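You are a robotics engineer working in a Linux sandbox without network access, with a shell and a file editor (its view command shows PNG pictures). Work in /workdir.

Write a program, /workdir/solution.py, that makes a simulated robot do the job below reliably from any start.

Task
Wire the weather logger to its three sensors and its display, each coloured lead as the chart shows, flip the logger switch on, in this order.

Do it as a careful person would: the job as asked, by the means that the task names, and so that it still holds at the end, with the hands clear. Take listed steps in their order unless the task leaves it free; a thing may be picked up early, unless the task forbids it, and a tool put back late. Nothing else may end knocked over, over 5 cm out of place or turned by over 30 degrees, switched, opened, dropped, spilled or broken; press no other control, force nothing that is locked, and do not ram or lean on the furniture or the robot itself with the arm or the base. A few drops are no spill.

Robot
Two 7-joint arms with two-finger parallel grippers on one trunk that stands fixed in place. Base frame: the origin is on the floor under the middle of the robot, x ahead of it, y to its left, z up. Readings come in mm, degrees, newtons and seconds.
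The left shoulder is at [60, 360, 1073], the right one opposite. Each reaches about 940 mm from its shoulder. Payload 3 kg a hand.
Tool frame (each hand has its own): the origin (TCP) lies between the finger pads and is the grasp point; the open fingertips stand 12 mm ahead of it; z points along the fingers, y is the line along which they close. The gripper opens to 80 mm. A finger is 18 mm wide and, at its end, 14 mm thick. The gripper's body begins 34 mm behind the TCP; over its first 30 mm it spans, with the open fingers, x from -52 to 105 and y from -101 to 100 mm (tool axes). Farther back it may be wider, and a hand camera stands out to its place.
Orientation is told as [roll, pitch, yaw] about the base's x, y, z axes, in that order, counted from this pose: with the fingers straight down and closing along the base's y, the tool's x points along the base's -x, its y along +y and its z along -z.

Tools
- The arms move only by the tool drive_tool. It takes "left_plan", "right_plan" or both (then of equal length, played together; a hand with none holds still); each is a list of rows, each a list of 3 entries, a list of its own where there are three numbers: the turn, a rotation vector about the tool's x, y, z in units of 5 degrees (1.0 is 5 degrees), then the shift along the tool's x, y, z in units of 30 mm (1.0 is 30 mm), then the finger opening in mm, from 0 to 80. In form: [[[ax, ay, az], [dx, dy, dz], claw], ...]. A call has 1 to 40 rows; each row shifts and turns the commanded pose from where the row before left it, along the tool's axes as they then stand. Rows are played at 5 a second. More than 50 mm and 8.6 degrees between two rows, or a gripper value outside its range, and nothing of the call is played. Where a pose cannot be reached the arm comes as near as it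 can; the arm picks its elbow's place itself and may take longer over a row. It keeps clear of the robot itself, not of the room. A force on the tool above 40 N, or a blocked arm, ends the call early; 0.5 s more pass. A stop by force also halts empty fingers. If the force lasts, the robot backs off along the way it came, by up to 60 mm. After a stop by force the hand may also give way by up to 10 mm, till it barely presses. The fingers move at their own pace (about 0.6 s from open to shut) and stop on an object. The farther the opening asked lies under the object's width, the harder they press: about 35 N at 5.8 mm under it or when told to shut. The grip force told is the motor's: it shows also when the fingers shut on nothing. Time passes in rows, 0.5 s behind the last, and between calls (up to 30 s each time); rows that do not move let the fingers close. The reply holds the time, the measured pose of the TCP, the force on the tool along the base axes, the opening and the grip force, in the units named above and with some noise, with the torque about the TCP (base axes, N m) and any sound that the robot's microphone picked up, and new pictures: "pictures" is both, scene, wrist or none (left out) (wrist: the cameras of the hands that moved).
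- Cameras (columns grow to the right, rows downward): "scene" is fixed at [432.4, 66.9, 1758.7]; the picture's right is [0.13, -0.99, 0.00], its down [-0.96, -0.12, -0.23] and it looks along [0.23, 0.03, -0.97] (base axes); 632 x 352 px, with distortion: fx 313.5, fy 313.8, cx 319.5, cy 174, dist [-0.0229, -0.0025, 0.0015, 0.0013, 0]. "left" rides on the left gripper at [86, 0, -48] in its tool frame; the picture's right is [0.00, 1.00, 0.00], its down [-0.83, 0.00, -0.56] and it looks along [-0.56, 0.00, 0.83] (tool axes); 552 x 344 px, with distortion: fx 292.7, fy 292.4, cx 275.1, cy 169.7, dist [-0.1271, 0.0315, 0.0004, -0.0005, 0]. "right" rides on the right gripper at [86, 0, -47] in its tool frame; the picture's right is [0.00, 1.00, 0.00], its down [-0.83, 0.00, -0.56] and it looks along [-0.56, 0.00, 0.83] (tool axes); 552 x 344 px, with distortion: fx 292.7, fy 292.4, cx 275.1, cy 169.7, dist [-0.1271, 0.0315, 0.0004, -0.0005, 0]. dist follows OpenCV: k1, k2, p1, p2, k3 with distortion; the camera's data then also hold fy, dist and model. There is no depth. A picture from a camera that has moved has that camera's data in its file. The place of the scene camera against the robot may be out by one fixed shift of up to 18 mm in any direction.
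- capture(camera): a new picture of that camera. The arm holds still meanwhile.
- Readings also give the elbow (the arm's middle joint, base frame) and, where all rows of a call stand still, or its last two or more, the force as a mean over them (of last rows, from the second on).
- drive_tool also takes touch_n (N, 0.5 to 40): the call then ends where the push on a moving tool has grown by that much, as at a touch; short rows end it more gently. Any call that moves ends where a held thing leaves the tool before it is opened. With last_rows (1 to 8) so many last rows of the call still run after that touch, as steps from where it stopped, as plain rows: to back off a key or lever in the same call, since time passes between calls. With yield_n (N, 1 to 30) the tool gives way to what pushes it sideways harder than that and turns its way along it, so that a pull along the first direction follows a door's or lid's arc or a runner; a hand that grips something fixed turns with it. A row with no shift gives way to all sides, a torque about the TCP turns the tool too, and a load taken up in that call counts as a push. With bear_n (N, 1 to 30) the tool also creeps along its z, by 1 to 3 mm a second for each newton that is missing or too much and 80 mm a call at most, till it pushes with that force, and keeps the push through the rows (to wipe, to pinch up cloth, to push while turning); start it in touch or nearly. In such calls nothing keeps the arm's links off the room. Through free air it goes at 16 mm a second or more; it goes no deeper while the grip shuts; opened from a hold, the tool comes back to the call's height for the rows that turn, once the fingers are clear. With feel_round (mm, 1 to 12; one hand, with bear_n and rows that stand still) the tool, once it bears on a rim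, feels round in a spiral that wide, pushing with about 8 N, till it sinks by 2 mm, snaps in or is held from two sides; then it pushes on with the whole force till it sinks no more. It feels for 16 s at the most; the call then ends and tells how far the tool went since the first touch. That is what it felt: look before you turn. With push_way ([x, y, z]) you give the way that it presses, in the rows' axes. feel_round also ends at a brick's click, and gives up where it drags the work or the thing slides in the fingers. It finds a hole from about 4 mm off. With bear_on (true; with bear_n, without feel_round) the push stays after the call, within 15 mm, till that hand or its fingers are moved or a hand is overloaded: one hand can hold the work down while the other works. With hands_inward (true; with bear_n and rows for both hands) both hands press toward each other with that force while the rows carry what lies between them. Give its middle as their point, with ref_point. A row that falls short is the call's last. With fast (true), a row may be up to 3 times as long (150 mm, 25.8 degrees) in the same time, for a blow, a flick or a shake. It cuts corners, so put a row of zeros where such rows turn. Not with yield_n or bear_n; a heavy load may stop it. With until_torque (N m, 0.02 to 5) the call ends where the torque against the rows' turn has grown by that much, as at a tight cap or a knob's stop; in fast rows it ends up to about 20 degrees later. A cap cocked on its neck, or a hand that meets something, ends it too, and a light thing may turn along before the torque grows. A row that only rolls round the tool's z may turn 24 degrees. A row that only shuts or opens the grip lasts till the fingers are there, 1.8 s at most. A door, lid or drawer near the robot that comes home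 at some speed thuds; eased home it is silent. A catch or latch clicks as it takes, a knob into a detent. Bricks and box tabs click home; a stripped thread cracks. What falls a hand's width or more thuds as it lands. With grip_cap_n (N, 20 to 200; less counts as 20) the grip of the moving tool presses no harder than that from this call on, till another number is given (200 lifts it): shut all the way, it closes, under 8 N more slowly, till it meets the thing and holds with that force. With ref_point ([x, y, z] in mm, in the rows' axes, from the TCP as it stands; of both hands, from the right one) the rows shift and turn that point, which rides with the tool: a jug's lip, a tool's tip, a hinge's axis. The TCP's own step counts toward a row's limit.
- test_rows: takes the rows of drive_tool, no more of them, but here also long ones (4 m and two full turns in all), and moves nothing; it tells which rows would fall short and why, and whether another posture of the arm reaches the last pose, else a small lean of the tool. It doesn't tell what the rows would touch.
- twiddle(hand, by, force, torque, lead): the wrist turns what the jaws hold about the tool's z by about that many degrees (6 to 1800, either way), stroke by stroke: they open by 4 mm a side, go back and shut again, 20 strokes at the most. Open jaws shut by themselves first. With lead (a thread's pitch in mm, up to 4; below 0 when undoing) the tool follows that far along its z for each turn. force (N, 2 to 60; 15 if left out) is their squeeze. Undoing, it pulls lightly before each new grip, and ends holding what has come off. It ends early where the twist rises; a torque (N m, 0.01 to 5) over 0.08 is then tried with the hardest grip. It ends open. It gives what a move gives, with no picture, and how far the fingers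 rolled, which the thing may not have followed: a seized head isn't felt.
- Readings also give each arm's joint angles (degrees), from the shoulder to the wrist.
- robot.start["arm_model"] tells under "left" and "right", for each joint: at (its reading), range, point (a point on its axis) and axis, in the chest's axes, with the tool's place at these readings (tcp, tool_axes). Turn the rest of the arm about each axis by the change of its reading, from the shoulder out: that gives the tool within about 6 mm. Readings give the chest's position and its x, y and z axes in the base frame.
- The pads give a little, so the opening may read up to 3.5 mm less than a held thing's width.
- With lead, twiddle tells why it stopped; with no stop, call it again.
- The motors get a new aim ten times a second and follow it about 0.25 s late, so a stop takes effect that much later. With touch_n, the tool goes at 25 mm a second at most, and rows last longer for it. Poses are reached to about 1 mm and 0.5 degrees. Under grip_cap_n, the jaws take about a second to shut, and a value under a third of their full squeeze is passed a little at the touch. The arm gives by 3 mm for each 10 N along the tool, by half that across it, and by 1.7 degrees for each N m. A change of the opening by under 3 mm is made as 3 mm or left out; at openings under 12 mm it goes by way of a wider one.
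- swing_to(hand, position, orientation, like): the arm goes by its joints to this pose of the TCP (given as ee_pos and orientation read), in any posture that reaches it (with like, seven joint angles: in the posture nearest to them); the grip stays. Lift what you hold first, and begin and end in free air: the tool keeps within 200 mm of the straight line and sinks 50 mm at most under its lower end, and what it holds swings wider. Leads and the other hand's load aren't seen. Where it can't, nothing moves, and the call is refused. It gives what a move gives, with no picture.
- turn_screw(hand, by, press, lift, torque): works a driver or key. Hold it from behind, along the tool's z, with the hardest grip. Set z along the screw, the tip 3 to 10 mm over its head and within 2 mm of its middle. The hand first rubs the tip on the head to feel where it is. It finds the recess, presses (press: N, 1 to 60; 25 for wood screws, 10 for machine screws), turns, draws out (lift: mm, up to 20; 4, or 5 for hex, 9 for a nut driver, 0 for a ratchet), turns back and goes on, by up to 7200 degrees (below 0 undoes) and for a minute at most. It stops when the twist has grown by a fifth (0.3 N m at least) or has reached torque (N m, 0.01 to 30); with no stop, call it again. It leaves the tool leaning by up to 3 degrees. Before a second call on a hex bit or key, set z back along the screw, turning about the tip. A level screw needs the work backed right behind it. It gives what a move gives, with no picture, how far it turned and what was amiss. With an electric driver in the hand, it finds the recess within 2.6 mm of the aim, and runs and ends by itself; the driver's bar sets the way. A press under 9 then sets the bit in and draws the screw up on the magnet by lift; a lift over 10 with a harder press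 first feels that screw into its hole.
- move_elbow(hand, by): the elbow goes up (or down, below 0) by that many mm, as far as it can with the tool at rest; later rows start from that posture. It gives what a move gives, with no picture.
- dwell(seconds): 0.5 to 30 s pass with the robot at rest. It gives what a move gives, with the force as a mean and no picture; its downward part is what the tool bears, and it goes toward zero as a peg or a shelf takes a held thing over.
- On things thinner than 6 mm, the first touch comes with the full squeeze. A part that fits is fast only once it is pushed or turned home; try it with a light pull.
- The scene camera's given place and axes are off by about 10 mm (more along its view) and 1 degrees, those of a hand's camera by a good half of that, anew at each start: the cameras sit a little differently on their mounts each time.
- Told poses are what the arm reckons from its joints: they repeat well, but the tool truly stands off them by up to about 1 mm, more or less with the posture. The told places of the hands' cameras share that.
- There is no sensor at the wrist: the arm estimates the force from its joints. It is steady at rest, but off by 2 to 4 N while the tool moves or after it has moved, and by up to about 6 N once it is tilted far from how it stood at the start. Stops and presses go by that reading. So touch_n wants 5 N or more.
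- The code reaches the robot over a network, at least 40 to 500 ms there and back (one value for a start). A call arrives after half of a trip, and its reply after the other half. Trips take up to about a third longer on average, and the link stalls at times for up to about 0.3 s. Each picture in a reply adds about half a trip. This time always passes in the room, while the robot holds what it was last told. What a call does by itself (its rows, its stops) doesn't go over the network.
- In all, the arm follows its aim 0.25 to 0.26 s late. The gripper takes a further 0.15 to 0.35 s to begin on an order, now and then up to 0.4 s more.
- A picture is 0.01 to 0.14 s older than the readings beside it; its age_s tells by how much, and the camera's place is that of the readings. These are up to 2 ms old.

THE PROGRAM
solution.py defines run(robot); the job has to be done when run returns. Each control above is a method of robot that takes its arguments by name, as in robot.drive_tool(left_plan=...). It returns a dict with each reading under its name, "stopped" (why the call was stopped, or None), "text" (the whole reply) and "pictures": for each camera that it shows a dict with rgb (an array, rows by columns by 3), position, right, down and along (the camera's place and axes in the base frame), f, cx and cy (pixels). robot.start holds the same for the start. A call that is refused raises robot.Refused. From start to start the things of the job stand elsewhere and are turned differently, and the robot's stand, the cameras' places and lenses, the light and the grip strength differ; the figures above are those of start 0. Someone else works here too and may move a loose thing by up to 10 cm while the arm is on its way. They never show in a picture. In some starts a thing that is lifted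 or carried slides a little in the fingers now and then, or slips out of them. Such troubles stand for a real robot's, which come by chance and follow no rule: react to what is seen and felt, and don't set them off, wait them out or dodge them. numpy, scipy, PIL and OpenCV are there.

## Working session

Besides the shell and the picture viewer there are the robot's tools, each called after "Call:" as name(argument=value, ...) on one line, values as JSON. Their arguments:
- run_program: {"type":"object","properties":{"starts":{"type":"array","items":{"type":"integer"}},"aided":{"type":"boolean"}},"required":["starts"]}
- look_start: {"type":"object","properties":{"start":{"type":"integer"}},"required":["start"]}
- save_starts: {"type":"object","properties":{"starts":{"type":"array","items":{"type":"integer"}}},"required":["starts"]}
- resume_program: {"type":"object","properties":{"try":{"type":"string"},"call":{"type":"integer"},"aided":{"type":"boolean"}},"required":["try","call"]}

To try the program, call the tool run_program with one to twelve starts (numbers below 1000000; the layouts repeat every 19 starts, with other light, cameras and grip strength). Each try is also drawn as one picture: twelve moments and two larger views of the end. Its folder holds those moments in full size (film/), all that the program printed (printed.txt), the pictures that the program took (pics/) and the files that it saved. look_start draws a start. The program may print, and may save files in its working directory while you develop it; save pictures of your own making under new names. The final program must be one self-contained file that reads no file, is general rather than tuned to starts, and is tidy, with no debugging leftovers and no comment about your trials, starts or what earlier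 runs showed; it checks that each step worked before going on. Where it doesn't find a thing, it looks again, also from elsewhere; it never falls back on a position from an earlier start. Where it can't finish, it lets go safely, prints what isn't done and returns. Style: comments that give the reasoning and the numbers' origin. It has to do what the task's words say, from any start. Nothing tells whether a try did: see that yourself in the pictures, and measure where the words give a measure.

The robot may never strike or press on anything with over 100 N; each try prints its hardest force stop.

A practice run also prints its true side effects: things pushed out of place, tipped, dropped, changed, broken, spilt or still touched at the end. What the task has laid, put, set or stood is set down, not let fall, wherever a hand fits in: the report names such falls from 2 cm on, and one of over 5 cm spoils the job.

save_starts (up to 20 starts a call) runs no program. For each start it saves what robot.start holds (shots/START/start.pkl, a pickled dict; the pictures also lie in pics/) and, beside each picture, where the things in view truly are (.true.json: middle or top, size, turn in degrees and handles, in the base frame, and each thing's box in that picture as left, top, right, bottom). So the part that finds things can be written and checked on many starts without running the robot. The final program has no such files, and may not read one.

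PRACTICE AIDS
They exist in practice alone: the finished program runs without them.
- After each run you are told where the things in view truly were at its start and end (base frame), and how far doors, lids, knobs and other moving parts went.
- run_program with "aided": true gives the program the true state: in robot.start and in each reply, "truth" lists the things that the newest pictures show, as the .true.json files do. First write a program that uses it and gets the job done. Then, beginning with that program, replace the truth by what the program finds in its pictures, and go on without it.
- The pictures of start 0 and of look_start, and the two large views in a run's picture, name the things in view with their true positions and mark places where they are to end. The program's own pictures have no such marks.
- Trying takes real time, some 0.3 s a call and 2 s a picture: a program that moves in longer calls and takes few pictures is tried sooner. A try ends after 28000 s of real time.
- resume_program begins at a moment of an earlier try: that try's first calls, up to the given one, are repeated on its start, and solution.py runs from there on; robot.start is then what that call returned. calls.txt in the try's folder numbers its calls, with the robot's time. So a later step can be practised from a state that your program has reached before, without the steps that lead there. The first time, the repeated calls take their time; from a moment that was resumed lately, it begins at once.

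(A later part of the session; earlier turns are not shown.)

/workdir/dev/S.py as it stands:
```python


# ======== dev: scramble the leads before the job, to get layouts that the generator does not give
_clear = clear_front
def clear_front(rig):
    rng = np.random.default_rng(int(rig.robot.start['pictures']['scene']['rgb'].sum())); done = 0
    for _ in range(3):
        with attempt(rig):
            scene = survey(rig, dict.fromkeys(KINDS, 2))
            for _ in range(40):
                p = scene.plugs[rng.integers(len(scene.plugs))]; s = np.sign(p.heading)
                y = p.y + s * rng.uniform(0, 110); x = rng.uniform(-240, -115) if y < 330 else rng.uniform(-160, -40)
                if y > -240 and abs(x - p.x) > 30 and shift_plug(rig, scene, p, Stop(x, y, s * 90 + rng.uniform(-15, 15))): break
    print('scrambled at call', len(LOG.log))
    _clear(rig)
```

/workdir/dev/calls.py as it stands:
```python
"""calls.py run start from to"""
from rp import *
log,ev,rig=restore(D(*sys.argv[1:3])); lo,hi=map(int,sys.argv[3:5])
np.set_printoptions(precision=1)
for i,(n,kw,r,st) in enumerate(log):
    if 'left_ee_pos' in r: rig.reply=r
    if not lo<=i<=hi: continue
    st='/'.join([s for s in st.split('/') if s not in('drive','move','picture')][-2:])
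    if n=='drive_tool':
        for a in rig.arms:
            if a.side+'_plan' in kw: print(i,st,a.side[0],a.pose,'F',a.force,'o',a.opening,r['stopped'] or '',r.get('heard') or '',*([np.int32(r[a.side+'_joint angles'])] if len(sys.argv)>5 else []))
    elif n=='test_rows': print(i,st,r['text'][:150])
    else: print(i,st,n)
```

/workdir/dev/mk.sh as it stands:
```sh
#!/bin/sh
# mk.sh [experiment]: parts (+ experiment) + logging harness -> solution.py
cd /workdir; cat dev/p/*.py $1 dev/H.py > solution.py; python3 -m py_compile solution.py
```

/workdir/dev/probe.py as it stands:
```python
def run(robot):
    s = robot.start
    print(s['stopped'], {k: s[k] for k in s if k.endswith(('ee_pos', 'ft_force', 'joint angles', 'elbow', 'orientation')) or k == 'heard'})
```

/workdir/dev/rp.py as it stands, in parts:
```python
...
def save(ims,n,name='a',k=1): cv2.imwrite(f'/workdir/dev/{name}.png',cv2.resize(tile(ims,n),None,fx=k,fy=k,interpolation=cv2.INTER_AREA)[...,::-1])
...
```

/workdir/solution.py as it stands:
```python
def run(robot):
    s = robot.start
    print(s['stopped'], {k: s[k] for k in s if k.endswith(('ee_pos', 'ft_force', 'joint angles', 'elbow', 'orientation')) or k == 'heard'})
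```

Call:
resume_program(try="030_start193", call=510)

```text
start 193: the program ran to its end; ended at 1107 s after 0 calls; force stops 1, the hardest at 50 N; side effects: none; picture: runs/035_start193/film.png
truly, at the start (base frame, mm): blue lead middle [422.0, 26.0, 733.0]; blue plug middle [475.0, 222.0, 736.0], turned -15.0 degrees; blue plug middle [370.0, -171.0, 736.0], turned 165.0 degrees; red lead middle [503.0, 10.0, 733.0]; red plug middle [516.0, 213.0, 736.0], turned -4.0 degrees; red plug middle [489.0, -194.0, 736.0], turned 176.0 degrees; yellow lead middle [557.0, 79.0, 733.0]; yellow plug middle [555.0, 282.0, 736.0], turned 0.0 degrees; yellow plug middle [558.0, -125.0, 736.0], turned -180.0 degrees; green lead middle [598.0, 50.0, 733.0]; green plug middle [598.0, 252.0, 735.0], turned 0.0 degrees; green plug middle [598.0, -151.0, 735.0], turned 180.0 degrees; logger switch middle [677.0, -10.0, 815.0], slid to 0.0 (shut 0.0, open 22.0)
truly, at the end (base frame, mm): blue lead middle [531.0, 146.0, 753.0]; blue plug middle [638.0, 182.0, 775.0], turned -90.0 degrees; blue plug middle [638.0, 107.0, 775.0], turned -90.0 degrees; red lead middle [533.0, -78.0, 753.0]; red plug middle [639.0, -43.0, 775.0], turned -90.0 degrees; red plug middle [639.0, -118.0, 775.0], turned -90.0 degrees; yellow lead middle [468.0, 123.0, 743.0]; yellow plug middle [432.0, 266.0, 736.0], turned -50.0 degrees; yellow plug middle [638.0, 57.0, 775.0], turned -90.0 degrees; green lead middle [530.0, -95.0, 746.0]; green plug middle [636.0, 7.0, 775.0], turned -90.0 degrees; green plug middle [614.0, -198.0, 737.0], turned -91.0 degrees; logger switch middle [677.0, -32.0, 815.0], slid to 22.0 (shut 0.0, open 22.0)
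truly, parts that move: logger switch slides from 0 (shut) to 22 (open) mm: 0 at the start, 0 to 22 on the way, 22 at the end
None {'left_ee_pos': [409.0, 532.3, 1050.2], 'left_orientation': [0.1, 14.9, 0.3], 'left_ft_force': [0.4, -0.5, 0.4], 'left_joint angles': [-11.1, -18.4, -11.7, 139.0, -9.6, 73.2, -17.6], 'left_elbow': [33.9, 372.0, 1397.8], 'right_ee_pos': [442.9, -339.1, 1046.5], 'right_orientation': [0.2, 15.1, 0.3], 'right_ft_force': [-0.9, -1.2, -4.2], 'right_joint angles': [35.0, -20.8, -30.3, 139.1, -8.5, 74.3, 10.9], 'right_elbow': [46.1, -420.1, 1394.1]}
```

```bash
cd /workdir && cp dev/solution_030.py solution.py
```

```text
(no output)
```

```bash
cd /workdir; cp dev/probe.py solution.py; sed -n '292,318p' runs/030_start193/calls.txt | tr '\n' ';'; cd dev; python3 calls.py 031 193 284 311 j | cut -c1-150
```

```text
292 679.0 s drive_tool;293 681.8 s drive_tool;294 682.9 s drive_tool;295 684.0 s drive_tool;296 685.1 s drive_tool;297 686.3 s drive_tool;298 688.2 s drive_tool;299 689.5 s drive_tool;300 691.4 s drive_tool;301 696.0 s drive_tool;302 698.7 s drive_tool;303 700.2 s drive_tool;304 701.6 s drive_tool;305 702.7 s drive_tool;306 703.8 s drive_tool;307 705.0 s drive_tool;308 706.1 s drive_tool;309 709.0 s drive_tool;310 712.8 s drive_tool;311 714.3 s drive_tool;312 715.8 s drive_tool;313 717.6 s drive_tool;314 717.8 s capture;315 721.8 s drive_tool;316 725.3 s swing_to;317 726.4 s drive_tool;318 727.5 s drive_tool;284 pick/travel l [-281.1  335.3   97.8   -0.2  119.9] F [-0.1  0.7  1.1] o 26.4   [-24  -3  26 171   9  11 111]
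285 measure/look capture
286 plug_in/pick l [-279.1  336.8   41.9   31.9  120.9] F [1.1 0.2 0.9] o 26.4   [-97 -38 122 155  25  32 118]
287 plug_in/pick l [-279.2  337.2   18.    31.9  121.4] F [ 1.  -0.3 -0.4] o 26.4   [-96 -48 125 152  42  34 108]
288 pick/settle l [-278.9  337.3   17.    31.9  121.4] F [ 0.8 -0.5 -0.5] o 26.4   [-95 -49 125 152  43  35 107]
289 pick/settle l [-279.3  336.4   16.8   31.9  120.9] F [ 1.1  0.6 -1. ] o 26.4   [-94 -50 125 152  45  36 105]
290 pick/settle l [-279.3  336.4   16.9   31.9  120.9] F [ 1.1  0.4 -1. ] o 26.4   [-94 -50 125 152  45  36 105]
291 pick/settle l [-279.1  337.7   16.7   32.4  121.4] F [0.9 0.  0.8] o 26.4   [-94 -50 124 152  45  36 106]
292 pick/grip l [-279.1  337.7   16.7   32.4  121.4] F [ 0.9 -0.1  0.9] o 13.2   [-94 -50 124 152  45  36 106]
293 plug_in/carry l [-280.8  335.7   39.    31.9  120.1] F [ 0.8 -0.2 -1. ] o 13.2   [-88 -49 119 154  44  38 105]
294 plug_in/carry l [-280.8  336.5   56.9    0.1  120.4] F [0.8 0.2 0.1] o 13.2   [-107  -20  124  162   72   18   66]
295 plug_in/carry l [-229.   149.5   55.9    0.1   -0.2] F [-0.8 -0.   0.5] o 13.2   [-109  -21  145  150   45   16   -7]
296 plug_in/carry l [-87.4 150.8  56.5  31.9  -0.2] F [-2.2 -1.   0.3] o 13.2   [-99 -49 133 125 125  10 -72]
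297 plug_in/carry l [-49.1 150.1  56.1  32.1   0.2] F [-1.9 -0.9 -0.4] o 13.2   [-105  -50  135  120  119   10  -67]
298 plug_in/push_home l [-38.3 149.7  55.6  31.9   0.2] F [-2.  -0.2  0.2] o 13.2   [-107  -51  136  118  114    9  -64]
299 push_home/settle l [-38.1 149.7  55.6  31.9   0.1] F [-2.5 -0.3  0.1] o 13.2   [-107  -51  136  118  115    9  -64]
300 push_home/settle l [-38.6 149.4  56.6  31.9   0.1] F [-1.6 -0.4  0. ] o 13.2   [-107  -51  136  118  114    9  -64]
301 push_home/settle l [-37.7 150.6  55.6  32.4  -0.3] F [-1.4 -1.2  0. ] o 13.2   [-106  -51  135  118  117   10  -66]
302 push_home/settle l [-37.9 150.3  56.2  31.9  -0.5] F [-0.8 -0.3 -0.7] o 13.2   [-107  -51  136  118  115   10  -65]
303 plug_in/push_home l [-29.3 150.2  55.7  31.8  -0.4] F [-4.9 -2.2 -0.4] o 13.2   [-109  -51  137  117  113    9  -64]
304 press_in/push l [-18.9 149.7  56.1  31.1  -0.4] F [-1.4 -1.6 -1.5] o 13.2 stopped in row 15 (left hand): the force on the tool changed by as much 
305 let_go/grip l [-18.9 149.7  55.3  31.1  -0.4] F [-1.3 -0.7 -1.3] o 26.4   [-110  -51  138  116  108   10  -59]
306 plug_in/let_go l [-43.3 149.   95.8  31.1  -0.4] F [-1.2 -0.8 -0.3] o 26.4   [-106  -43  136  123  102    6  -57]
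307 look_for_gap/travel l [-75.2 151.1 124.9   5.    0.1] F [-0.4 -0.5  0.1] o 26.4   [-98 -38 119 128  54  39 -16]
308 look_for_gap/look capture
309 attempt/rest l [-238.9  500.2  320.3  -15.    -0.1] F [ 0.7  0.8 -0.4] o 26.4   [-77 -27  49 138  13  73 -38]
310 rest/swing swing_to
311 attempt/rest l [-239.7  499.9  319.9  -15.4   -0.1] F [ 0.6 -0.3  1.9] o 26.4   [ -5 -18 -17 138 -11  73 -16]
```

Call:
resume_program(try="030_start193", call=317)

```text
start 193: the program ran to its end; ended at 727 s after 0 calls; force stops 1, the hardest at 50 N; side effects: none; picture: runs/036_start193/film.png
truly, at the start (base frame, mm): blue lead middle [422.0, 26.0, 733.0]; blue plug middle [475.0, 222.0, 736.0], turned -15.0 degrees; blue plug middle [370.0, -171.0, 736.0], turned 165.0 degrees; red lead middle [503.0, 10.0, 733.0]; red plug middle [516.0, 213.0, 736.0], turned -4.0 degrees; red plug middle [489.0, -194.0, 736.0], turned 176.0 degrees; yellow lead middle [557.0, 79.0, 733.0]; yellow plug middle [555.0, 282.0, 736.0], turned 0.0 degrees; yellow plug middle [558.0, -125.0, 736.0], turned -180.0 degrees; green lead middle [598.0, 50.0, 733.0]; green plug middle [598.0, 252.0, 735.0], turned 0.0 degrees; green plug middle [598.0, -151.0, 735.0], turned 180.0 degrees; logger switch middle [677.0, -10.0, 815.0], slid to 0.0 (shut 0.0, open 22.0)
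truly, at the end (base frame, mm): blue lead middle [531.0, 146.0, 754.0]; blue plug middle [638.0, 182.0, 775.0], turned -90.0 degrees; blue plug middle [638.0, 107.0, 775.0], turned -90.0 degrees; red lead middle [533.0, -79.0, 753.0]; red plug middle [639.0, -43.0, 775.0], turned -90.0 degrees; red plug middle [639.0, -118.0, 775.0], turned -90.0 degrees; yellow lead middle [505.0, 610.0, 733.0]; yellow plug middle [519.0, 408.0, 736.0], turned -176.0 degrees; green lead middle [577.0, 611.0, 733.0]; green plug middle [589.0, 410.0, 735.0], turned -177.0 degrees; logger switch middle [677.0, -10.0, 815.0], slid to 0.0 (shut 0.0, open 22.0)
truly, parts that move: logger switch slides from 0 (shut) to 22 (open) mm: 0 at the start, 0 to 0 on the way, 0 at the end
None {'left_ee_pos': [409.8, 531.2, 1048.9], 'left_orientation': [0.0, 15.2, -0.1], 'left_ft_force': [0.7, 0.6, 1.1], 'left_joint angles': [-5.8, -18.5, -16.5, 138.8, -11.1, 73.6, -16.5], 'left_elbow': [32.9, 381.0, 1397.8], 'right_ee_pos': [449.6, -338.1, 1048.4], 'right_orientation': [0.0, 15.0, -0.2], 'right_ft_force': [0.6, -0.2, -1.4], 'right_joint angles': [24.5, -18.0, -20.4, 138.0, -4.9, 74.0, 8.0], 'right_elbow': [50.1, -396.1, 1397.1]}
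```

```bash
cd /workdir && cp dev/solution_030.py solution.py
```

```text
(no output)
```

```bash
cd /workdir && cp dev/probe.py solution.py; sed -n '286,311p' runs/031_start193/calls.txt | tr '\n' ';'
```

```text
286 664.8 s drive_tool;287 667.5 s drive_tool;288 668.6 s drive_tool;289 669.7 s drive_tool;290 670.8 s drive_tool;291 671.9 s drive_tool;292 673.8 s drive_tool;293 675.1 s drive_tool;294 677.0 s drive_tool;295 681.5 s drive_tool;296 684.3 s drive_tool;297 685.8 s drive_tool;298 687.3 s drive_tool;299 688.5 s drive_tool;300 689.5 s drive_tool;301 690.6 s drive_tool;302 691.8 s drive_tool;303 694.6 s drive_tool;304 698.5 s drive_tool;305 700.0 s drive_tool;306 701.6 s drive_tool;307 703.3 s drive_tool;308 703.5 s capture;309 707.3 s drive_tool;310 710.3 s swing_to;311 711.4 s drive_tool;
```

Call:
resume_program(try="030_start193", call=293)

```text
start 193: the program ran to its end; ended at 682 s after 0 calls; force stops 0; side effects: none; picture: runs/037_start193/film.png
truly, at the start (base frame, mm): blue lead middle [422.0, 26.0, 733.0]; blue plug middle [475.0, 222.0, 736.0], turned -15.0 degrees; blue plug middle [370.0, -171.0, 736.0], turned 165.0 degrees; red lead middle [503.0, 10.0, 733.0]; red plug middle [516.0, 213.0, 736.0], turned -4.0 degrees; red plug middle [489.0, -194.0, 736.0], turned 176.0 degrees; yellow lead middle [557.0, 79.0, 733.0]; yellow plug middle [555.0, 282.0, 736.0], turned 0.0 degrees; yellow plug middle [558.0, -125.0, 736.0], turned -180.0 degrees; green lead middle [598.0, 50.0, 733.0]; green plug middle [598.0, 252.0, 735.0], turned 0.0 degrees; green plug middle [598.0, -151.0, 735.0], turned 180.0 degrees; logger switch middle [677.0, -10.0, 815.0], slid to 0.0 (shut 0.0, open 22.0)
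truly, at the end (base frame, mm): blue lead middle [482.0, 214.0, 745.0]; blue plug middle [366.0, 378.0, 736.0], turned 31.0 degrees; blue plug middle [638.0, 107.0, 775.0], turned -90.0 degrees; red lead middle [533.0, -79.0, 753.0]; red plug middle [639.0, -43.0, 775.0], turned -90.0 degrees; red plug middle [639.0, -118.0, 775.0], turned -90.0 degrees; yellow lead middle [505.0, 610.0, 733.0]; yellow plug middle [519.0, 408.0, 736.0], turned -176.0 degrees; green lead middle [577.0, 611.0, 733.0]; green plug middle [589.0, 410.0, 735.0], turned -177.0 degrees; logger switch middle [677.0, -10.0, 815.0], slid to 0.0 (shut 0.0, open 22.0)
truly, parts that move: logger switch slides from 0 (shut) to 22 (open) mm: 0 at the start, 0 to 0 on the way, 0 at the end
None {'left_ee_pos': [371.4, 369.5, 746.6], 'left_orientation': [-0.3, -32.1, 120.5], 'left_ft_force': [0.7, -1.2, 0.0], 'left_joint angles': [-78.9, -74.7, 117.9, 149.2, 69.8, 57.6, 91.0], 'left_elbow': [70.9, 37.0, 1118.8], 'right_ee_pos': [449.6, -338.1, 1048.4], 'right_orientation': [0.0, 15.0, -0.2], 'right_ft_force': [-1.1, 0.7, -2.2], 'right_joint angles': [24.5, -18.1, -20.4, 138.0, -4.9, 74.0, 8.0], 'right_elbow': [50.1, -396.1, 1397.1]}
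```

Call:
resume_program(try="030_start193", call=310)

```text
start 193: the program ran to its end; ended at 713 s after 0 calls; force stops 1, the hardest at 50 N; side effects: ts blue lead a is still touched; picture: runs/038_start193/film.png
truly, at the start (base frame, mm): blue lead middle [422.0, 26.0, 733.0]; blue plug middle [475.0, 222.0, 736.0], turned -15.0 degrees; blue plug middle [370.0, -171.0, 736.0], turned 165.0 degrees; red lead middle [503.0, 10.0, 733.0]; red plug middle [516.0, 213.0, 736.0], turned -4.0 degrees; red plug middle [489.0, -194.0, 736.0], turned 176.0 degrees; yellow lead middle [557.0, 79.0, 733.0]; yellow plug middle [555.0, 282.0, 736.0], turned 0.0 degrees; yellow plug middle [558.0, -125.0, 736.0], turned -180.0 degrees; green lead middle [598.0, 50.0, 733.0]; green plug middle [598.0, 252.0, 735.0], turned 0.0 degrees; green plug middle [598.0, -151.0, 735.0], turned 180.0 degrees; logger switch middle [677.0, -10.0, 815.0], slid to 0.0 (shut 0.0, open 22.0)
truly, at the end (base frame, mm): blue lead middle [531.0, 146.0, 754.0]; blue plug middle [638.0, 182.0, 775.0], turned -90.0 degrees; blue plug middle [638.0, 107.0, 775.0], turned -90.0 degrees; red lead middle [533.0, -79.0, 753.0]; red plug middle [639.0, -43.0, 775.0], turned -90.0 degrees; red plug middle [639.0, -118.0, 775.0], turned -90.0 degrees; yellow lead middle [505.0, 610.0, 733.0]; yellow plug middle [519.0, 408.0, 736.0], turned -176.0 degrees; green lead middle [577.0, 611.0, 733.0]; green plug middle [589.0, 410.0, 735.0], turned -177.0 degrees; logger switch middle [677.0, -10.0, 815.0], slid to 0.0 (shut 0.0, open 22.0)
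truly, parts that move: logger switch slides from 0 (shut) to 22 (open) mm: 0 at the start, 0 to 0 on the way, 0 at the end
stopped in row 15 (left hand): the force on the tool passed its limit at 50 N (the readings are from after the stop); the commanded pose is now the measured one {'left_ee_pos': [631.3, 181.9, 785.2], 'left_orientation': [-0.3, -31.3, -0.2], 'left_ft_force': [-1.5, -1.1, -0.5], 'left_joint angles': [-87.7, -79.8, 113.5, 120.9, 116.1, 38.6, -42.2], 'left_elbow': [122.9, 40.0, 1096.8], 'right_ee_pos': [449.7, -338.1, 1048.4], 'right_orientation': [0.0, 15.0, -0.2], 'right_ft_force': [-1.4, 0.3, -2.3], 'right_joint angles': [24.5, -18.0, -20.4, 138.0, -4.9, 74.0, 8.0], 'right_elbow': [50.1, -396.1, 1397.1], 'heard': 'snap'}
```

```bash
cd /workdir && cp dev/solution_030.py solution.py
```

```text
(no output)
```

```bash
cd /workdir && cmp solution.py dev/solution_030.py
```

```text
(no output)
```

Call:
run_program(starts=[202,203,204,205,206,207,208], aided=false)

```text
start 202: the program ran to its end; ended at 1026 s after 492 calls; force stops 0; side effects: none; picture: runs/039_start202/film.png
truly, at the start (base frame, mm): blue lead middle [442.0, 8.0, 733.0]; blue plug middle [425.0, 211.0, 736.0], turned 5.0 degrees; blue plug middle [460.0, -195.0, 736.0], turned -175.0 degrees; red lead middle [567.0, 60.0, 733.0]; red plug middle [517.0, 257.0, 736.0], turned 16.0 degrees; red plug middle [610.0, -139.0, 736.0], turned -166.0 degrees; yellow lead middle [591.0, 96.0, 736.0]; yellow plug middle [576.0, 296.0, 736.0], turned 11.0 degrees; yellow plug middle [565.0, -102.0, 736.0], turned 171.0 degrees; green lead middle [602.0, -11.0, 733.0]; green plug middle [600.0, 191.0, 735.0], turned 0.0 degrees; green plug middle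 [602.0, -212.0, 735.0], turned -180.0 degrees; logger switch middle [677.0, -10.0, 815.0], slid to 0.0 (shut 0.0, open 22.0)
truly, at the end (base frame, mm): blue lead middle [532.0, 145.0, 752.0]; blue plug middle [638.0, 182.0, 775.0], turned -90.0 degrees; blue plug middle [638.0, 107.0, 775.0], turned -89.0 degrees; red lead middle [534.0, -76.0, 752.0]; red plug middle [639.0, -43.0, 775.0], turned -90.0 degrees; red plug middle [639.0, -118.0, 775.0], turned -90.0 degrees; yellow lead middle [542.0, 155.0, 758.0]; yellow plug middle [638.0, 264.0, 775.0], turned -90.0 degrees; yellow plug middle [638.0, 57.0, 775.0], turned -90.0 degrees; green lead middle [542.0, -103.0, 758.0]; green plug middle [636.0, 7.0, 775.0], turned -90.0 degrees; green plug middle [636.0, -200.0, 775.0], turned -90.0 degrees; logger switch middle [677.0, -32.0, 815.0], slid to 22.0 (shut 0.0, open 22.0)
truly, parts that move: logger switch slides from 0 (shut) to 22 (open) mm: 0 at the start, 0 to 22 on the way, 22 at the end
Done: all eight plugs are home and the logger is on.

start 203: the program ran to its end; ended at 1190 s after 485 calls; force stops 0; side effects: none; picture: runs/039_start203/film.png
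truly, at the start (base frame, mm): blue lead middle [433.0, 86.0, 733.0]; blue plug middle [435.0, 289.0, 736.0], turned -1.0 degrees; blue plug middle [431.0, -118.0, 736.0], turned 179.0 degrees; red lead middle [485.0, 8.0, 733.0]; red plug middle [489.0, 212.0, 736.0], turned -1.0 degrees; red plug middle [480.0, -196.0, 736.0], turned 179.0 degrees; yellow lead middle [526.0, 96.0, 733.0]; yellow plug middle [513.0, 299.0, 736.0], turned 3.0 degrees; yellow plug middle [537.0, -107.0, 736.0], turned -177.0 degrees; green lead middle [590.0, 42.0, 733.0]; green plug middle [592.0, 244.0, 735.0], turned 0.0 degrees; green plug middle [588.0, -159.0, 735.0], turned 180.0 degrees; logger switch middle [677.0, -10.0, 815.0], slid to 0.0 (shut 0.0, open 22.0)
truly, at the end (base frame, mm): blue lead middle [532.0, 146.0, 753.0]; blue plug middle [638.0, 182.0, 775.0], turned -90.0 degrees; blue plug middle [638.0, 107.0, 775.0], turned -90.0 degrees; red lead middle [534.0, -77.0, 752.0]; red plug middle [639.0, -43.0, 775.0], turned -90.0 degrees; red plug middle [639.0, -118.0, 775.0], turned -90.0 degrees; yellow lead middle [542.0, 156.0, 758.0]; yellow plug middle [638.0, 264.0, 775.0], turned -90.0 degrees; yellow plug middle [638.0, 57.0, 775.0], turned -90.0 degrees; green lead middle [543.0, -103.0, 758.0]; green plug middle [636.0, 8.0, 775.0], turned -90.0 degrees; green plug middle [637.0, -200.0, 775.0], turned -90.0 degrees; logger switch middle [677.0, -32.0, 815.0], slid to 22.0 (shut 0.0, open 22.0)
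truly, parts that move: logger switch slides from 0 (shut) to 22 (open) mm: 0 at the start, 0 to 22 on the way, 22 at the end
Done: all eight plugs are home and the logger is on.

start 204: the program ran to its end; ended at 1139 s after 513 calls; force stops 0; side effects: none; picture: runs/039_start204/film.png
truly, at the start (base frame, mm): blue lead middle [447.0, -69.0, 733.0]; blue plug middle [421.0, 133.0, 736.0], turned 7.0 degrees; blue plug middle [473.0, -271.0, 736.0], turned -173.0 degrees; red lead middle [502.0, -86.0, 733.0]; red plug middle [497.0, 118.0, 736.0], turned 1.0 degrees; red plug middle [506.0, -290.0, 736.0], turned -179.0 degrees; yellow lead middle [548.0, -93.0, 733.0]; yellow plug middle [544.0, 110.0, 736.0], turned 1.0 degrees; yellow plug middle [550.0, -297.0, 736.0], turned -179.0 degrees; green lead middle [596.0, -70.0, 733.0]; green plug middle [595.0, 131.0, 735.0], turned 0.0 degrees; green plug middle [596.0, -272.0, 735.0], turned -180.0 degrees; logger switch middle [677.0, -110.0, 815.0], slid to 0.0 (shut 0.0, open 22.0)
truly, at the end (base frame, mm): blue lead middle [532.0, 46.0, 753.0]; blue plug middle [638.0, 82.0, 775.0], turned -90.0 degrees; blue plug middle [638.0, 7.0, 775.0], turned -90.0 degrees; red lead middle [534.0, -178.0, 752.0]; red plug middle [639.0, -143.0, 775.0], turned -90.0 degrees; red plug middle [639.0, -218.0, 775.0], turned -90.0 degrees; yellow lead middle [542.0, 56.0, 758.0]; yellow plug middle [638.0, 164.0, 775.0], turned -90.0 degrees; yellow plug middle [638.0, -43.0, 775.0], turned -90.0 degrees; green lead middle [543.0, -204.0, 758.0]; green plug middle [636.0, -93.0, 775.0], turned -90.0 degrees; green plug middle [636.0, -300.0, 775.0], turned -90.0 degrees; logger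 switch middle [677.0, -132.0, 815.0], slid to 22.0 (shut 0.0, open 22.0)
truly, parts that move: logger switch slides from 0 (shut) to 22 (open) mm: 0 at the start, 0 to 22 on the way, 22 at the end
Done: all eight plugs are home and the logger is on.

start 205: the program ran to its end; ended at 1168 s after 586 calls; force stops 0; side effects: none; picture: runs/039_start205/film.png
truly, at the start (base frame, mm): blue lead middle [450.0, 40.0, 733.0]; blue plug middle [478.0, 242.0, 736.0], turned -8.0 degrees; blue plug middle [423.0, -161.0, 736.0], turned 172.0 degrees; red lead middle [526.0, 92.0, 733.0]; red plug middle [547.0, 295.0, 736.0], turned -6.0 degrees; red plug middle [505.0, -111.0, 736.0], turned 174.0 degrees; yellow lead middle [623.0, 158.0, 734.0]; yellow plug middle [634.0, 361.0, 736.0], turned -5.0 degrees; yellow plug middle [614.0, -45.0, 736.0], turned 177.0 degrees; green lead middle [601.0, 73.0, 733.0]; green plug middle [604.0, 274.0, 735.0], turned -1.0 degrees; green plug middle [596.0, -128.0, 735.0], turned 179.0 degrees; logger switch middle [677.0, -10.0, 815.0], slid to 0.0 (shut 0.0, open 22.0)
truly, at the end (base frame, mm): blue lead middle [532.0, 146.0, 752.0]; blue plug middle [638.0, 182.0, 775.0], turned -90.0 degrees; blue plug middle [638.0, 107.0, 775.0], turned -90.0 degrees; red lead middle [534.0, -77.0, 752.0]; red plug middle [639.0, -43.0, 775.0], turned -90.0 degrees; red plug middle [639.0, -118.0, 775.0], turned -90.0 degrees; yellow lead middle [541.0, 160.0, 756.0]; yellow plug middle [638.0, 264.0, 774.0], turned -90.0 degrees; yellow plug middle [638.0, 57.0, 775.0], turned -90.0 degrees; green lead middle [543.0, -104.0, 758.0]; green plug middle [636.0, 7.0, 775.0], turned -90.0 degrees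; green plug middle [637.0, -200.0, 775.0], turned -90.0 degrees; logger switch middle [677.0, -32.0, 815.0], slid to 22.0 (shut 0.0, open 22.0)
truly, parts that move: logger switch slides from 0 (shut) to 22 (open) mm: 0 at the start, 0 to 22 on the way, 22 at the end
Done: all eight plugs are home and the logger is on.

start 206: the program ran to its end; ended at 1056 s after 522 calls; force stops 0; side effects: none; picture: runs/039_start206/film.png
truly, at the start (base frame, mm): blue lead middle [457.0, -6.0, 733.0]; blue plug middle [491.0, 195.0, 736.0], turned -10.0 degrees; blue plug middle [423.0, -206.0, 736.0], turned 170.0 degrees; red lead middle [501.0, -102.0, 733.0]; red plug middle [512.0, 102.0, 736.0], turned -3.0 degrees; red plug middle [489.0, -305.0, 736.0], turned 177.0 degrees; yellow lead middle [552.0, -54.0, 733.0]; yellow plug middle [552.0, 149.0, 736.0], turned 0.0 degrees; yellow plug middle [552.0, -257.0, 736.0], turned -180.0 degrees; green lead middle [584.0, -96.0, 733.0]; green plug middle [583.0, 106.0, 735.0], turned 0.0 degrees; green plug middle [585.0, -297.0, 735.0], turned -180.0 degrees; logger switch middle [677.0, -110.0, 815.0], slid to 0.0 (shut 0.0, open 22.0)
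truly, at the end (base frame, mm): blue lead middle [532.0, 45.0, 753.0]; blue plug middle [638.0, 82.0, 775.0], turned -91.0 degrees; blue plug middle [638.0, 7.0, 775.0], turned -90.0 degrees; red lead middle [534.0, -177.0, 752.0]; red plug middle [639.0, -143.0, 775.0], turned -90.0 degrees; red plug middle [639.0, -218.0, 775.0], turned -90.0 degrees; yellow lead middle [542.0, 55.0, 758.0]; yellow plug middle [638.0, 164.0, 775.0], turned -90.0 degrees; yellow plug middle [638.0, -43.0, 775.0], turned -90.0 degrees; green lead middle [542.0, -203.0, 757.0]; green plug middle [636.0, -93.0, 775.0], turned -90.0 degrees; green plug middle [636.0, -300.0, 775.0], turned -90.0 degrees; logger switch middle [677.0, -132.0, 815.0], slid to 22.0 (shut 0.0, open 22.0)
truly, parts that move: logger switch slides from 0 (shut) to 22 (open) mm: 0 at the start, 0 to 22 on the way, 22 at the end
Setback: the yellow plug is not held by its sides (opening 0.0 mm)
Done: all eight plugs are home and the logger is on.

start 207: the program ran to its end; ended at 1232 s after 507 calls; force stops 0; side effects: none; picture: runs/039_start207/film.png
truly, at the start (base frame, mm): blue lead middle [448.0, 3.0, 733.0]; blue plug middle [478.0, 204.0, 736.0], turned -8.0 degrees; blue plug middle [418.0, -198.0, 736.0], turned 172.0 degrees; red lead middle [501.0, 25.0, 733.0]; red plug middle [515.0, 229.0, 736.0], turned -4.0 degrees; red plug middle [487.0, -178.0, 736.0], turned 176.0 degrees; yellow lead middle [547.0, 70.0, 733.0]; yellow plug middle [547.0, 273.0, 736.0], turned 0.0 degrees; yellow plug middle [546.0, -134.0, 736.0], turned 180.0 degrees; green lead middle [594.0, 80.0, 733.0]; green plug middle [600.0, 282.0, 735.0], turned -2.0 degrees; green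 plug middle [587.0, -121.0, 735.0], turned 178.0 degrees; logger switch middle [677.0, -10.0, 815.0], slid to 0.0 (shut 0.0, open 22.0)
truly, at the end (base frame, mm): blue lead middle [532.0, 146.0, 753.0]; blue plug middle [638.0, 182.0, 775.0], turned -90.0 degrees; blue plug middle [638.0, 107.0, 775.0], turned -90.0 degrees; red lead middle [534.0, -77.0, 752.0]; red plug middle [639.0, -43.0, 775.0], turned -90.0 degrees; red plug middle [639.0, -118.0, 775.0], turned -90.0 degrees; yellow lead middle [542.0, 155.0, 758.0]; yellow plug middle [638.0, 264.0, 775.0], turned -90.0 degrees; yellow plug middle [638.0, 57.0, 775.0], turned -90.0 degrees; green lead middle [542.0, -104.0, 758.0]; green plug middle [636.0, 7.0, 775.0], turned -90.0 degrees; green plug middle [636.0, -200.0, 775.0], turned -90.0 degrees; logger switch middle [677.0, -32.0, 815.0], slid to 22.0 (shut 0.0, open 22.0)
truly, parts that move: logger switch slides from 0 (shut) to 22 (open) mm: 0 at the start, 0 to 22 on the way, 22 at the end
Done: all eight plugs are home and the logger is on.

start 208: the program ran to its end; ended at 1127 s after 515 calls; force stops 0; side effects: none; picture: runs/039_start208/film.png
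truly, at the start (base frame, mm): blue lead middle [442.0, 63.0, 733.0]; blue plug middle [448.0, 267.0, 736.0], turned -2.0 degrees; blue plug middle [436.0, -140.0, 736.0], turned 178.0 degrees; red lead middle [501.0, 17.0, 734.0]; red plug middle [518.0, 220.0, 736.0], turned -5.0 degrees; red plug middle [485.0, -186.0, 736.0], turned 176.0 degrees; yellow lead middle [517.0, 86.0, 733.0]; yellow plug middle [507.0, 289.0, 736.0], turned 2.0 degrees; yellow plug middle [526.0, -118.0, 736.0], turned -177.0 degrees; green lead middle [590.0, 10.0, 733.0]; green plug middle [586.0, 211.0, 735.0], turned 1.0 degrees; green plug middle [594.0, -192.0, 735.0], turned -179.0 degrees; logger switch middle [677.0, -10.0, 815.0], slid to 0.0 (shut 0.0, open 22.0)
truly, at the end (base frame, mm): blue lead middle [532.0, 146.0, 753.0]; blue plug middle [638.0, 182.0, 775.0], turned -90.0 degrees; blue plug middle [638.0, 107.0, 775.0], turned -90.0 degrees; red lead middle [533.0, -76.0, 752.0]; red plug middle [639.0, -43.0, 775.0], turned -90.0 degrees; red plug middle [639.0, -118.0, 775.0], turned -90.0 degrees; yellow lead middle [542.0, 155.0, 758.0]; yellow plug middle [638.0, 264.0, 775.0], turned -90.0 degrees; yellow plug middle [638.0, 57.0, 775.0], turned -90.0 degrees; green lead middle [542.0, -103.0, 757.0]; green plug middle [636.0, 7.0, 775.0], turned -90.0 degrees; green plug middle [636.0, -200.0, 775.0], turned -90.0 degrees; logger switch middle [677.0, -32.0, 815.0], slid to 22.0 (shut 0.0, open 22.0)
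truly, parts that move: logger switch slides from 0 (shut) to 22 (open) mm: 0 at the start, 0 to 22 on the way, 22 at the end
Done: all eight plugs are home and the logger is on.
```

```bash
cd /workdir && sh dev/mk.sh dev/S.py && ls runs/039_start206/pics | sed -n '1,8p;$p' && python3 - <<'EOF'
from PIL import Image
import glob
p=sorted(glob.glob('/workdir/runs/039_start206/pics/*.png')+glob.glob('/workdir/runs/039_start206/pics/*.jpg'))
print(len(p), p[:8])
ims=[Image.open(x).convert('RGB') for x in p[2:6]]+[Image.open(sorted(glob.glob('/workdir/runs/039_start206/film/*'))[-1]).convert('RGB'), Image.open(p[-1]).convert('RGB')]
W=Image.new('RGB',(1656,760))
for i,m in enumerate(ims): W.paste(m.resize((552,int(552*m.height/m.width))),(552*(i%3),380*(i//3)))
W.save('/workdir/dev/a.png')
EOF
```

```text
000_left.json
000_left.png
000_right.json
000_right.png
000_scene.json
000_scene.png
002_left.json
002_left.png
572_right.png
96 ['/workdir/runs/039_start206/pics/000_left.png', '/workdir/runs/039_start206/pics/000_right.png', '/workdir/runs/039_start206/pics/000_scene.png', '/workdir/runs/039_start206/pics/002_left.png', '/workdir/runs/039_start206/pics/003_right.png', '/workdir/runs/039_start206/pics/005_left.png', '/workdir/runs/039_start206/pics/006_right.png', '/workdir/runs/039_start206/pics/009_left.png']
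```

View /workdir/dev/a.png

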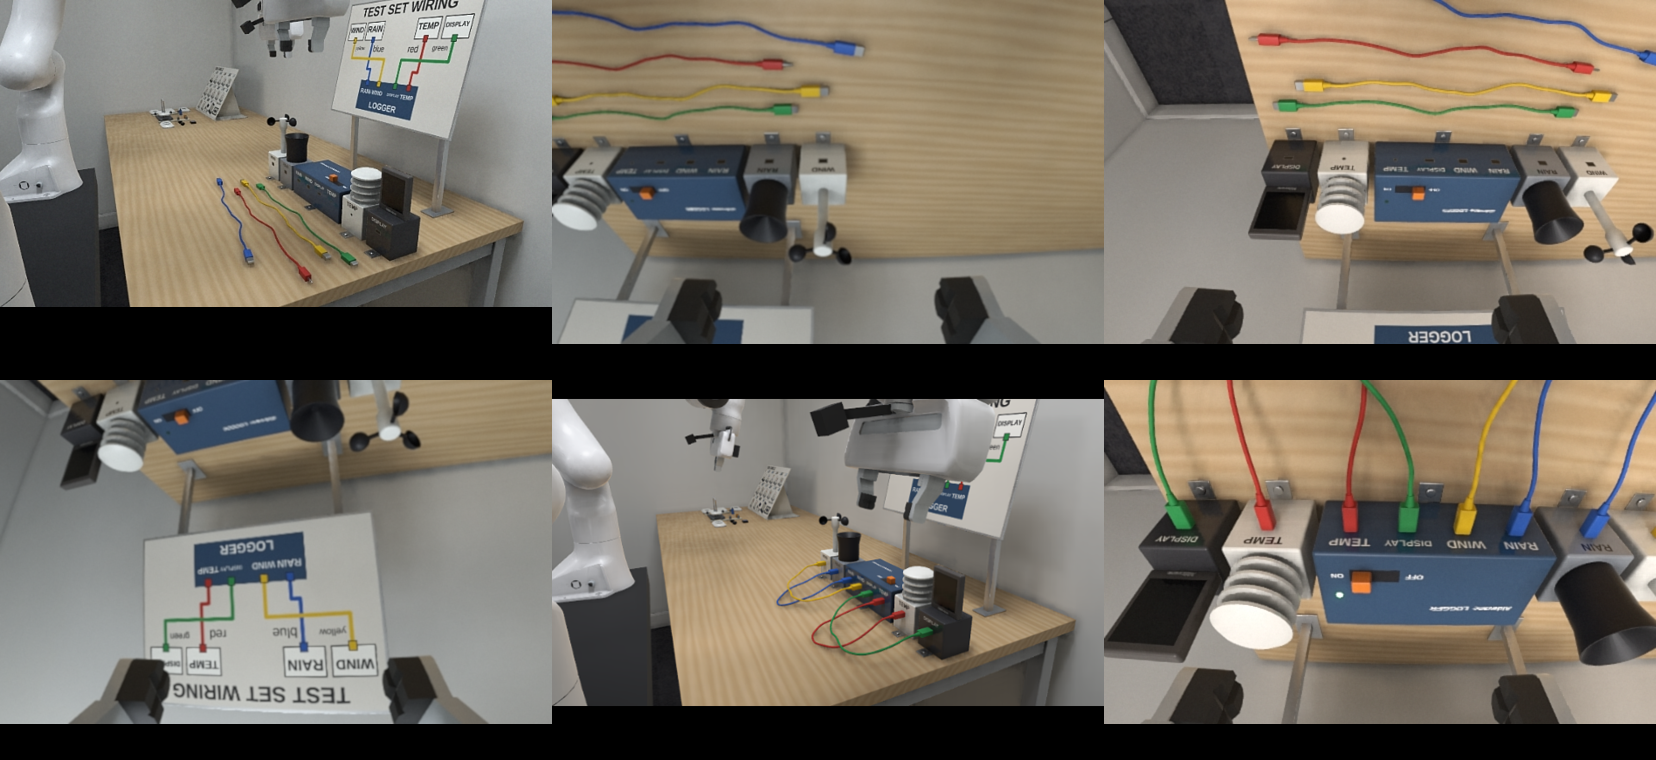

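Call:
run_program(starts=[210,213,216,218,222,225], aided=true)

```text
start 210: the program ran to its end; ended at 1366 s after 656 calls; force stops 0; side effects: none; picture: runs/040_start210/film.png
truly, at the start (base frame, mm): blue lead middle [433.0, 32.0, 733.0]; blue plug middle [465.0, 233.0, 736.0], turned -9.0 degrees; blue plug middle [402.0, -169.0, 736.0], turned 171.0 degrees; red lead middle [471.0, 58.0, 733.0]; red plug middle [502.0, 259.0, 736.0], turned -9.0 degrees; red plug middle [440.0, -144.0, 736.0], turned 171.0 degrees; yellow lead middle [566.0, 95.0, 733.0]; yellow plug middle [582.0, 297.0, 736.0], turned -5.0 degrees; yellow plug middle [549.0, -108.0, 736.0], turned 175.0 degrees; green lead middle [593.0, 16.0, 733.0]; green plug middle [597.0, 218.0, 735.0], turned -1.0 degrees; green plug middle [588.0, -185.0, 735.0], turned 179.0 degrees; logger switch middle [677.0, -10.0, 815.0], slid to 0.0 (shut 0.0, open 22.0)
truly, at the end (base frame, mm): blue lead middle [533.0, 139.0, 752.0]; blue plug middle [638.0, 182.0, 775.0], turned -90.0 degrees; blue plug middle [638.0, 107.0, 775.0], turned -90.0 degrees; red lead middle [534.0, -77.0, 752.0]; red plug middle [639.0, -43.0, 775.0], turned -90.0 degrees; red plug middle [639.0, -118.0, 775.0], turned -90.0 degrees; yellow lead middle [542.0, 155.0, 757.0]; yellow plug middle [638.0, 264.0, 775.0], turned -90.0 degrees; yellow plug middle [638.0, 57.0, 775.0], turned -90.0 degrees; green lead middle [542.0, -103.0, 757.0]; green plug middle [636.0, 7.0, 775.0], turned -89.0 degrees; green plug middle [637.0, -200.0, 775.0], turned -90.0 degrees; logger switch middle [677.0, -32.0, 815.0], slid to 22.0 (shut 0.0, open 22.0)
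truly, parts that move: logger switch slides from 0 (shut) to 22 (open) mm: 0 at the start, 0 to 22 on the way, 22 at the end
scrambled at call 99
Setback: the red plug is not held by its sides (opening 12.7 mm)
Setback: the yellow plug is not held by its sides (opening 0.0 mm)
Done: all eight plugs are home and the logger is on.

start 213: the program ran to its end; ended at 1311 s after 576 calls; force stops 0; side effects: none; picture: runs/040_start213/film.png
truly, at the start (base frame, mm): blue lead middle [523.0, -38.0, 733.0]; blue plug middle [565.0, 161.0, 736.0], turned -12.0 degrees; blue plug middle [481.0, -237.0, 736.0], turned 168.0 degrees; red lead middle [615.0, -22.0, 733.0]; red plug middle [611.0, 182.0, 736.0], turned 1.0 degrees; red plug middle [618.0, -226.0, 736.0], turned -179.0 degrees; yellow lead middle [667.0, 75.0, 733.0]; yellow plug middle [692.0, 277.0, 736.0], turned -7.0 degrees; yellow plug middle [642.0, -127.0, 736.0], turned 173.0 degrees; green lead middle [688.0, -15.0, 733.0]; green plug middle [690.0, 186.0, 735.0], turned -1.0 degrees; green plug middle [684.0, -217.0, 735.0], turned 179.0 degrees; logger switch middle [777.0, -60.0, 815.0], slid to 0.0 (shut 0.0, open 22.0)
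truly, at the end (base frame, mm): blue lead middle [632.0, 96.0, 753.0]; blue plug middle [738.0, 132.0, 775.0], turned -90.0 degrees; blue plug middle [738.0, 57.0, 775.0], turned -90.0 degrees; red lead middle [634.0, -125.0, 752.0]; red plug middle [739.0, -93.0, 775.0], turned -90.0 degrees; red plug middle [739.0, -168.0, 775.0], turned -90.0 degrees; yellow lead middle [642.0, 105.0, 758.0]; yellow plug middle [738.0, 214.0, 775.0], turned -90.0 degrees; yellow plug middle [738.0, 7.0, 775.0], turned -90.0 degrees; green lead middle [642.0, -153.0, 756.0]; green plug middle [737.0, -43.0, 775.0], turned -90.0 degrees; green plug middle [736.0, -250.0, 774.0], turned -90.0 degrees; logger switch middle [777.0, -82.0, 815.0], slid to 22.0 (shut 0.0, open 22.0)
truly, parts that move: logger switch slides from 0 (shut) to 22 (open) mm: 0 at the start, 0 to 22 on the way, 22 at the end
scrambled at call 98
Done: all eight plugs are home and the logger is on.

start 216: the program ran to its end; ended at 1584 s after 737 calls; force stops 0; side effects: none; picture: runs/040_start216/film.png
truly, at the start (base frame, mm): blue lead middle [557.0, 77.0, 733.0]; blue plug middle [545.0, 280.0, 736.0], turned 3.0 degrees; blue plug middle [569.0, -127.0, 736.0], turned -177.0 degrees; red lead middle [599.0, 136.0, 733.0]; red plug middle [592.0, 340.0, 736.0], turned 2.0 degrees; red plug middle [606.0, -67.0, 736.0], turned -178.0 degrees; yellow lead middle [652.0, 96.0, 733.0]; yellow plug middle [652.0, 300.0, 736.0], turned 0.0 degrees; yellow plug middle [652.0, -107.0, 736.0], turned -180.0 degrees; green lead middle [691.0, 76.0, 733.0]; green plug middle [683.0, 278.0, 735.0], turned 2.0 degrees; green plug middle [697.0, -125.0, 735.0], turned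 -178.0 degrees; logger switch middle [777.0, 40.0, 815.0], slid to 0.0 (shut 0.0, open 22.0)
truly, at the end (base frame, mm): blue lead middle [632.0, 201.0, 752.0]; blue plug middle [738.0, 232.0, 775.0], turned -90.0 degrees; blue plug middle [738.0, 157.0, 775.0], turned -90.0 degrees; red lead middle [634.0, -26.0, 752.0]; red plug middle [739.0, 7.0, 775.0], turned -90.0 degrees; red plug middle [739.0, -68.0, 775.0], turned -90.0 degrees; yellow lead middle [642.0, 206.0, 757.0]; yellow plug middle [738.0, 314.0, 774.0], turned -90.0 degrees; yellow plug middle [738.0, 107.0, 775.0], turned -89.0 degrees; green lead middle [642.0, -52.0, 757.0]; green plug middle [736.0, 58.0, 774.0], turned -90.0 degrees; green plug middle [737.0, -150.0, 775.0], turned -90.0 degrees; logger switch middle [777.0, 18.0, 815.0], slid to 22.0 (shut 0.0, open 22.0)
truly, parts that move: logger switch slides from 0 (shut) to 22 (open) mm: 0 at the start, 0 to 22 on the way, 22 at the end
scrambled at call 125
Done: all eight plugs are home and the logger is on.

start 218: the program ran to its end; ended at 1209 s after 591 calls; force stops 0; side effects: none; picture: runs/040_start218/film.png
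truly, at the start (base frame, mm): blue lead middle [451.0, 134.0, 733.0]; blue plug middle [452.0, 338.0, 736.0], turned 0.0 degrees; blue plug middle [450.0, -69.0, 736.0], turned 180.0 degrees; red lead middle [507.0, 100.0, 733.0]; red plug middle [505.0, 304.0, 736.0], turned 0.0 degrees; red plug middle [509.0, -104.0, 736.0], turned -180.0 degrees; yellow lead middle [554.0, 66.0, 733.0]; yellow plug middle [560.0, 270.0, 736.0], turned -2.0 degrees; yellow plug middle [548.0, -137.0, 736.0], turned 178.0 degrees; green lead middle [595.0, 51.0, 733.0]; green plug middle [604.0, 252.0, 735.0], turned -3.0 degrees; green plug middle [585.0, -151.0, 735.0], turned 177.0 degrees; logger switch middle [677.0, 40.0, 815.0], slid to 0.0 (shut 0.0, open 22.0)
truly, at the end (base frame, mm): blue lead middle [532.0, 197.0, 753.0]; blue plug middle [638.0, 232.0, 775.0], turned -90.0 degrees; blue plug middle [638.0, 157.0, 775.0], turned -90.0 degrees; red lead middle [533.0, -27.0, 752.0]; red plug middle [639.0, 7.0, 775.0], turned -90.0 degrees; red plug middle [639.0, -68.0, 775.0], turned -90.0 degrees; yellow lead middle [542.0, 207.0, 758.0]; yellow plug middle [638.0, 314.0, 775.0], turned -90.0 degrees; yellow plug middle [638.0, 107.0, 775.0], turned -90.0 degrees; green lead middle [542.0, -53.0, 757.0]; green plug middle [636.0, 57.0, 775.0], turned -90.0 degrees; green plug middle [637.0, -150.0, 775.0], turned -90.0 degrees; logger switch middle [677.0, 18.0, 815.0], slid to 22.0 (shut 0.0, open 22.0)
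truly, parts that move: logger switch slides from 0 (shut) to 22 (open) mm: 0 at the start, 0 to 22 on the way, 22 at the end
scrambled at call 99
Setback: the blue plug is not held by its sides (opening 0.0 mm)
Setback: the green plug is not held by its sides (opening 0.0 mm)
Done: all eight plugs are home and the logger is on.

start 222: the program ran to its end; ended at 1323 s after 604 calls; force stops 0; side effects: none; picture: runs/040_start222/film.png
truly, at the start (base frame, mm): blue lead middle [433.0, 86.0, 733.0]; blue plug middle [435.0, 289.0, 736.0], turned -1.0 degrees; blue plug middle [431.0, -118.0, 736.0], turned 179.0 degrees; red lead middle [485.0, 8.0, 733.0]; red plug middle [489.0, 212.0, 736.0], turned -1.0 degrees; red plug middle [480.0, -196.0, 736.0], turned 179.0 degrees; yellow lead middle [526.0, 96.0, 733.0]; yellow plug middle [513.0, 299.0, 736.0], turned 3.0 degrees; yellow plug middle [537.0, -107.0, 736.0], turned -177.0 degrees; green lead middle [590.0, 42.0, 733.0]; green plug middle [592.0, 244.0, 735.0], turned 0.0 degrees; green plug middle [588.0, -159.0, 735.0], turned 180.0 degrees; logger switch middle [677.0, -10.0, 815.0], slid to 0.0 (shut 0.0, open 22.0)
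truly, at the end (base frame, mm): blue lead middle [532.0, 146.0, 753.0]; blue plug middle [638.0, 182.0, 775.0], turned -90.0 degrees; blue plug middle [638.0, 107.0, 775.0], turned -90.0 degrees; red lead middle [534.0, -77.0, 752.0]; red plug middle [639.0, -43.0, 775.0], turned -90.0 degrees; red plug middle [639.0, -118.0, 775.0], turned -90.0 degrees; yellow lead middle [542.0, 155.0, 758.0]; yellow plug middle [638.0, 264.0, 775.0], turned -90.0 degrees; yellow plug middle [638.0, 57.0, 775.0], turned -90.0 degrees; green lead middle [543.0, -103.0, 758.0]; green plug middle [636.0, 7.0, 775.0], turned -90.0 degrees; green plug middle [637.0, -200.0, 775.0], turned -90.0 degrees; logger switch middle [677.0, -32.0, 815.0], slid to 22.0 (shut 0.0, open 22.0)
truly, parts that move: logger switch slides from 0 (shut) to 22 (open) mm: 0 at the start, 0 to 22 on the way, 22 at the end
scrambled at call 105
Setback: the blue plug is not held by its sides (opening 0.0 mm)
Setback: the blue plug is not held by its sides (opening 0.0 mm)
Done: all eight plugs are home and the logger is on.

start 225: the program ran to its end; ended at 1319 s after 562 calls; force stops 0; side effects: none; picture: runs/040_start225/film.png
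truly, at the start (base frame, mm): blue lead middle [457.0, -6.0, 733.0]; blue plug middle [491.0, 195.0, 736.0], turned -10.0 degrees; blue plug middle [423.0, -206.0, 736.0], turned 170.0 degrees; red lead middle [501.0, -101.0, 733.0]; red plug middle [512.0, 102.0, 736.0], turned -3.0 degrees; red plug middle [489.0, -305.0, 736.0], turned 177.0 degrees; yellow lead middle [552.0, -54.0, 733.0]; yellow plug middle [552.0, 150.0, 736.0], turned 0.0 degrees; yellow plug middle [552.0, -257.0, 736.0], turned -180.0 degrees; green lead middle [584.0, -96.0, 733.0]; green plug middle [583.0, 106.0, 735.0], turned 0.0 degrees; green plug middle [585.0, -297.0, 735.0], turned -180.0 degrees; logger switch middle [677.0, -110.0, 815.0], slid to 0.0 (shut 0.0, open 22.0)
truly, at the end (base frame, mm): blue lead middle [532.0, 46.0, 752.0]; blue plug middle [638.0, 82.0, 775.0], turned -90.0 degrees; blue plug middle [638.0, 7.0, 775.0], turned -90.0 degrees; red lead middle [534.0, -177.0, 752.0]; red plug middle [639.0, -143.0, 775.0], turned -90.0 degrees; red plug middle [639.0, -218.0, 775.0], turned -90.0 degrees; yellow lead middle [542.0, 55.0, 757.0]; yellow plug middle [638.0, 164.0, 774.0], turned -90.0 degrees; yellow plug middle [638.0, -43.0, 775.0], turned -90.0 degrees; green lead middle [542.0, -203.0, 758.0]; green plug middle [637.0, -93.0, 775.0], turned -90.0 degrees; green plug middle [637.0, -300.0, 775.0], turned -90.0 degrees; logger switch middle [677.0, -132.0, 815.0], slid to 22.0 (shut 0.0, open 22.0)
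truly, parts that move: logger switch slides from 0 (shut) to 22 (open) mm: 0 at the start, 0 to 22 on the way, 22 at the end
scrambled at call 112
Done: all eight plugs are home and the logger is on.
```

```bash
cd /workdir && cp dev/solution_030.py solution.py
```

```text
(no output)
```

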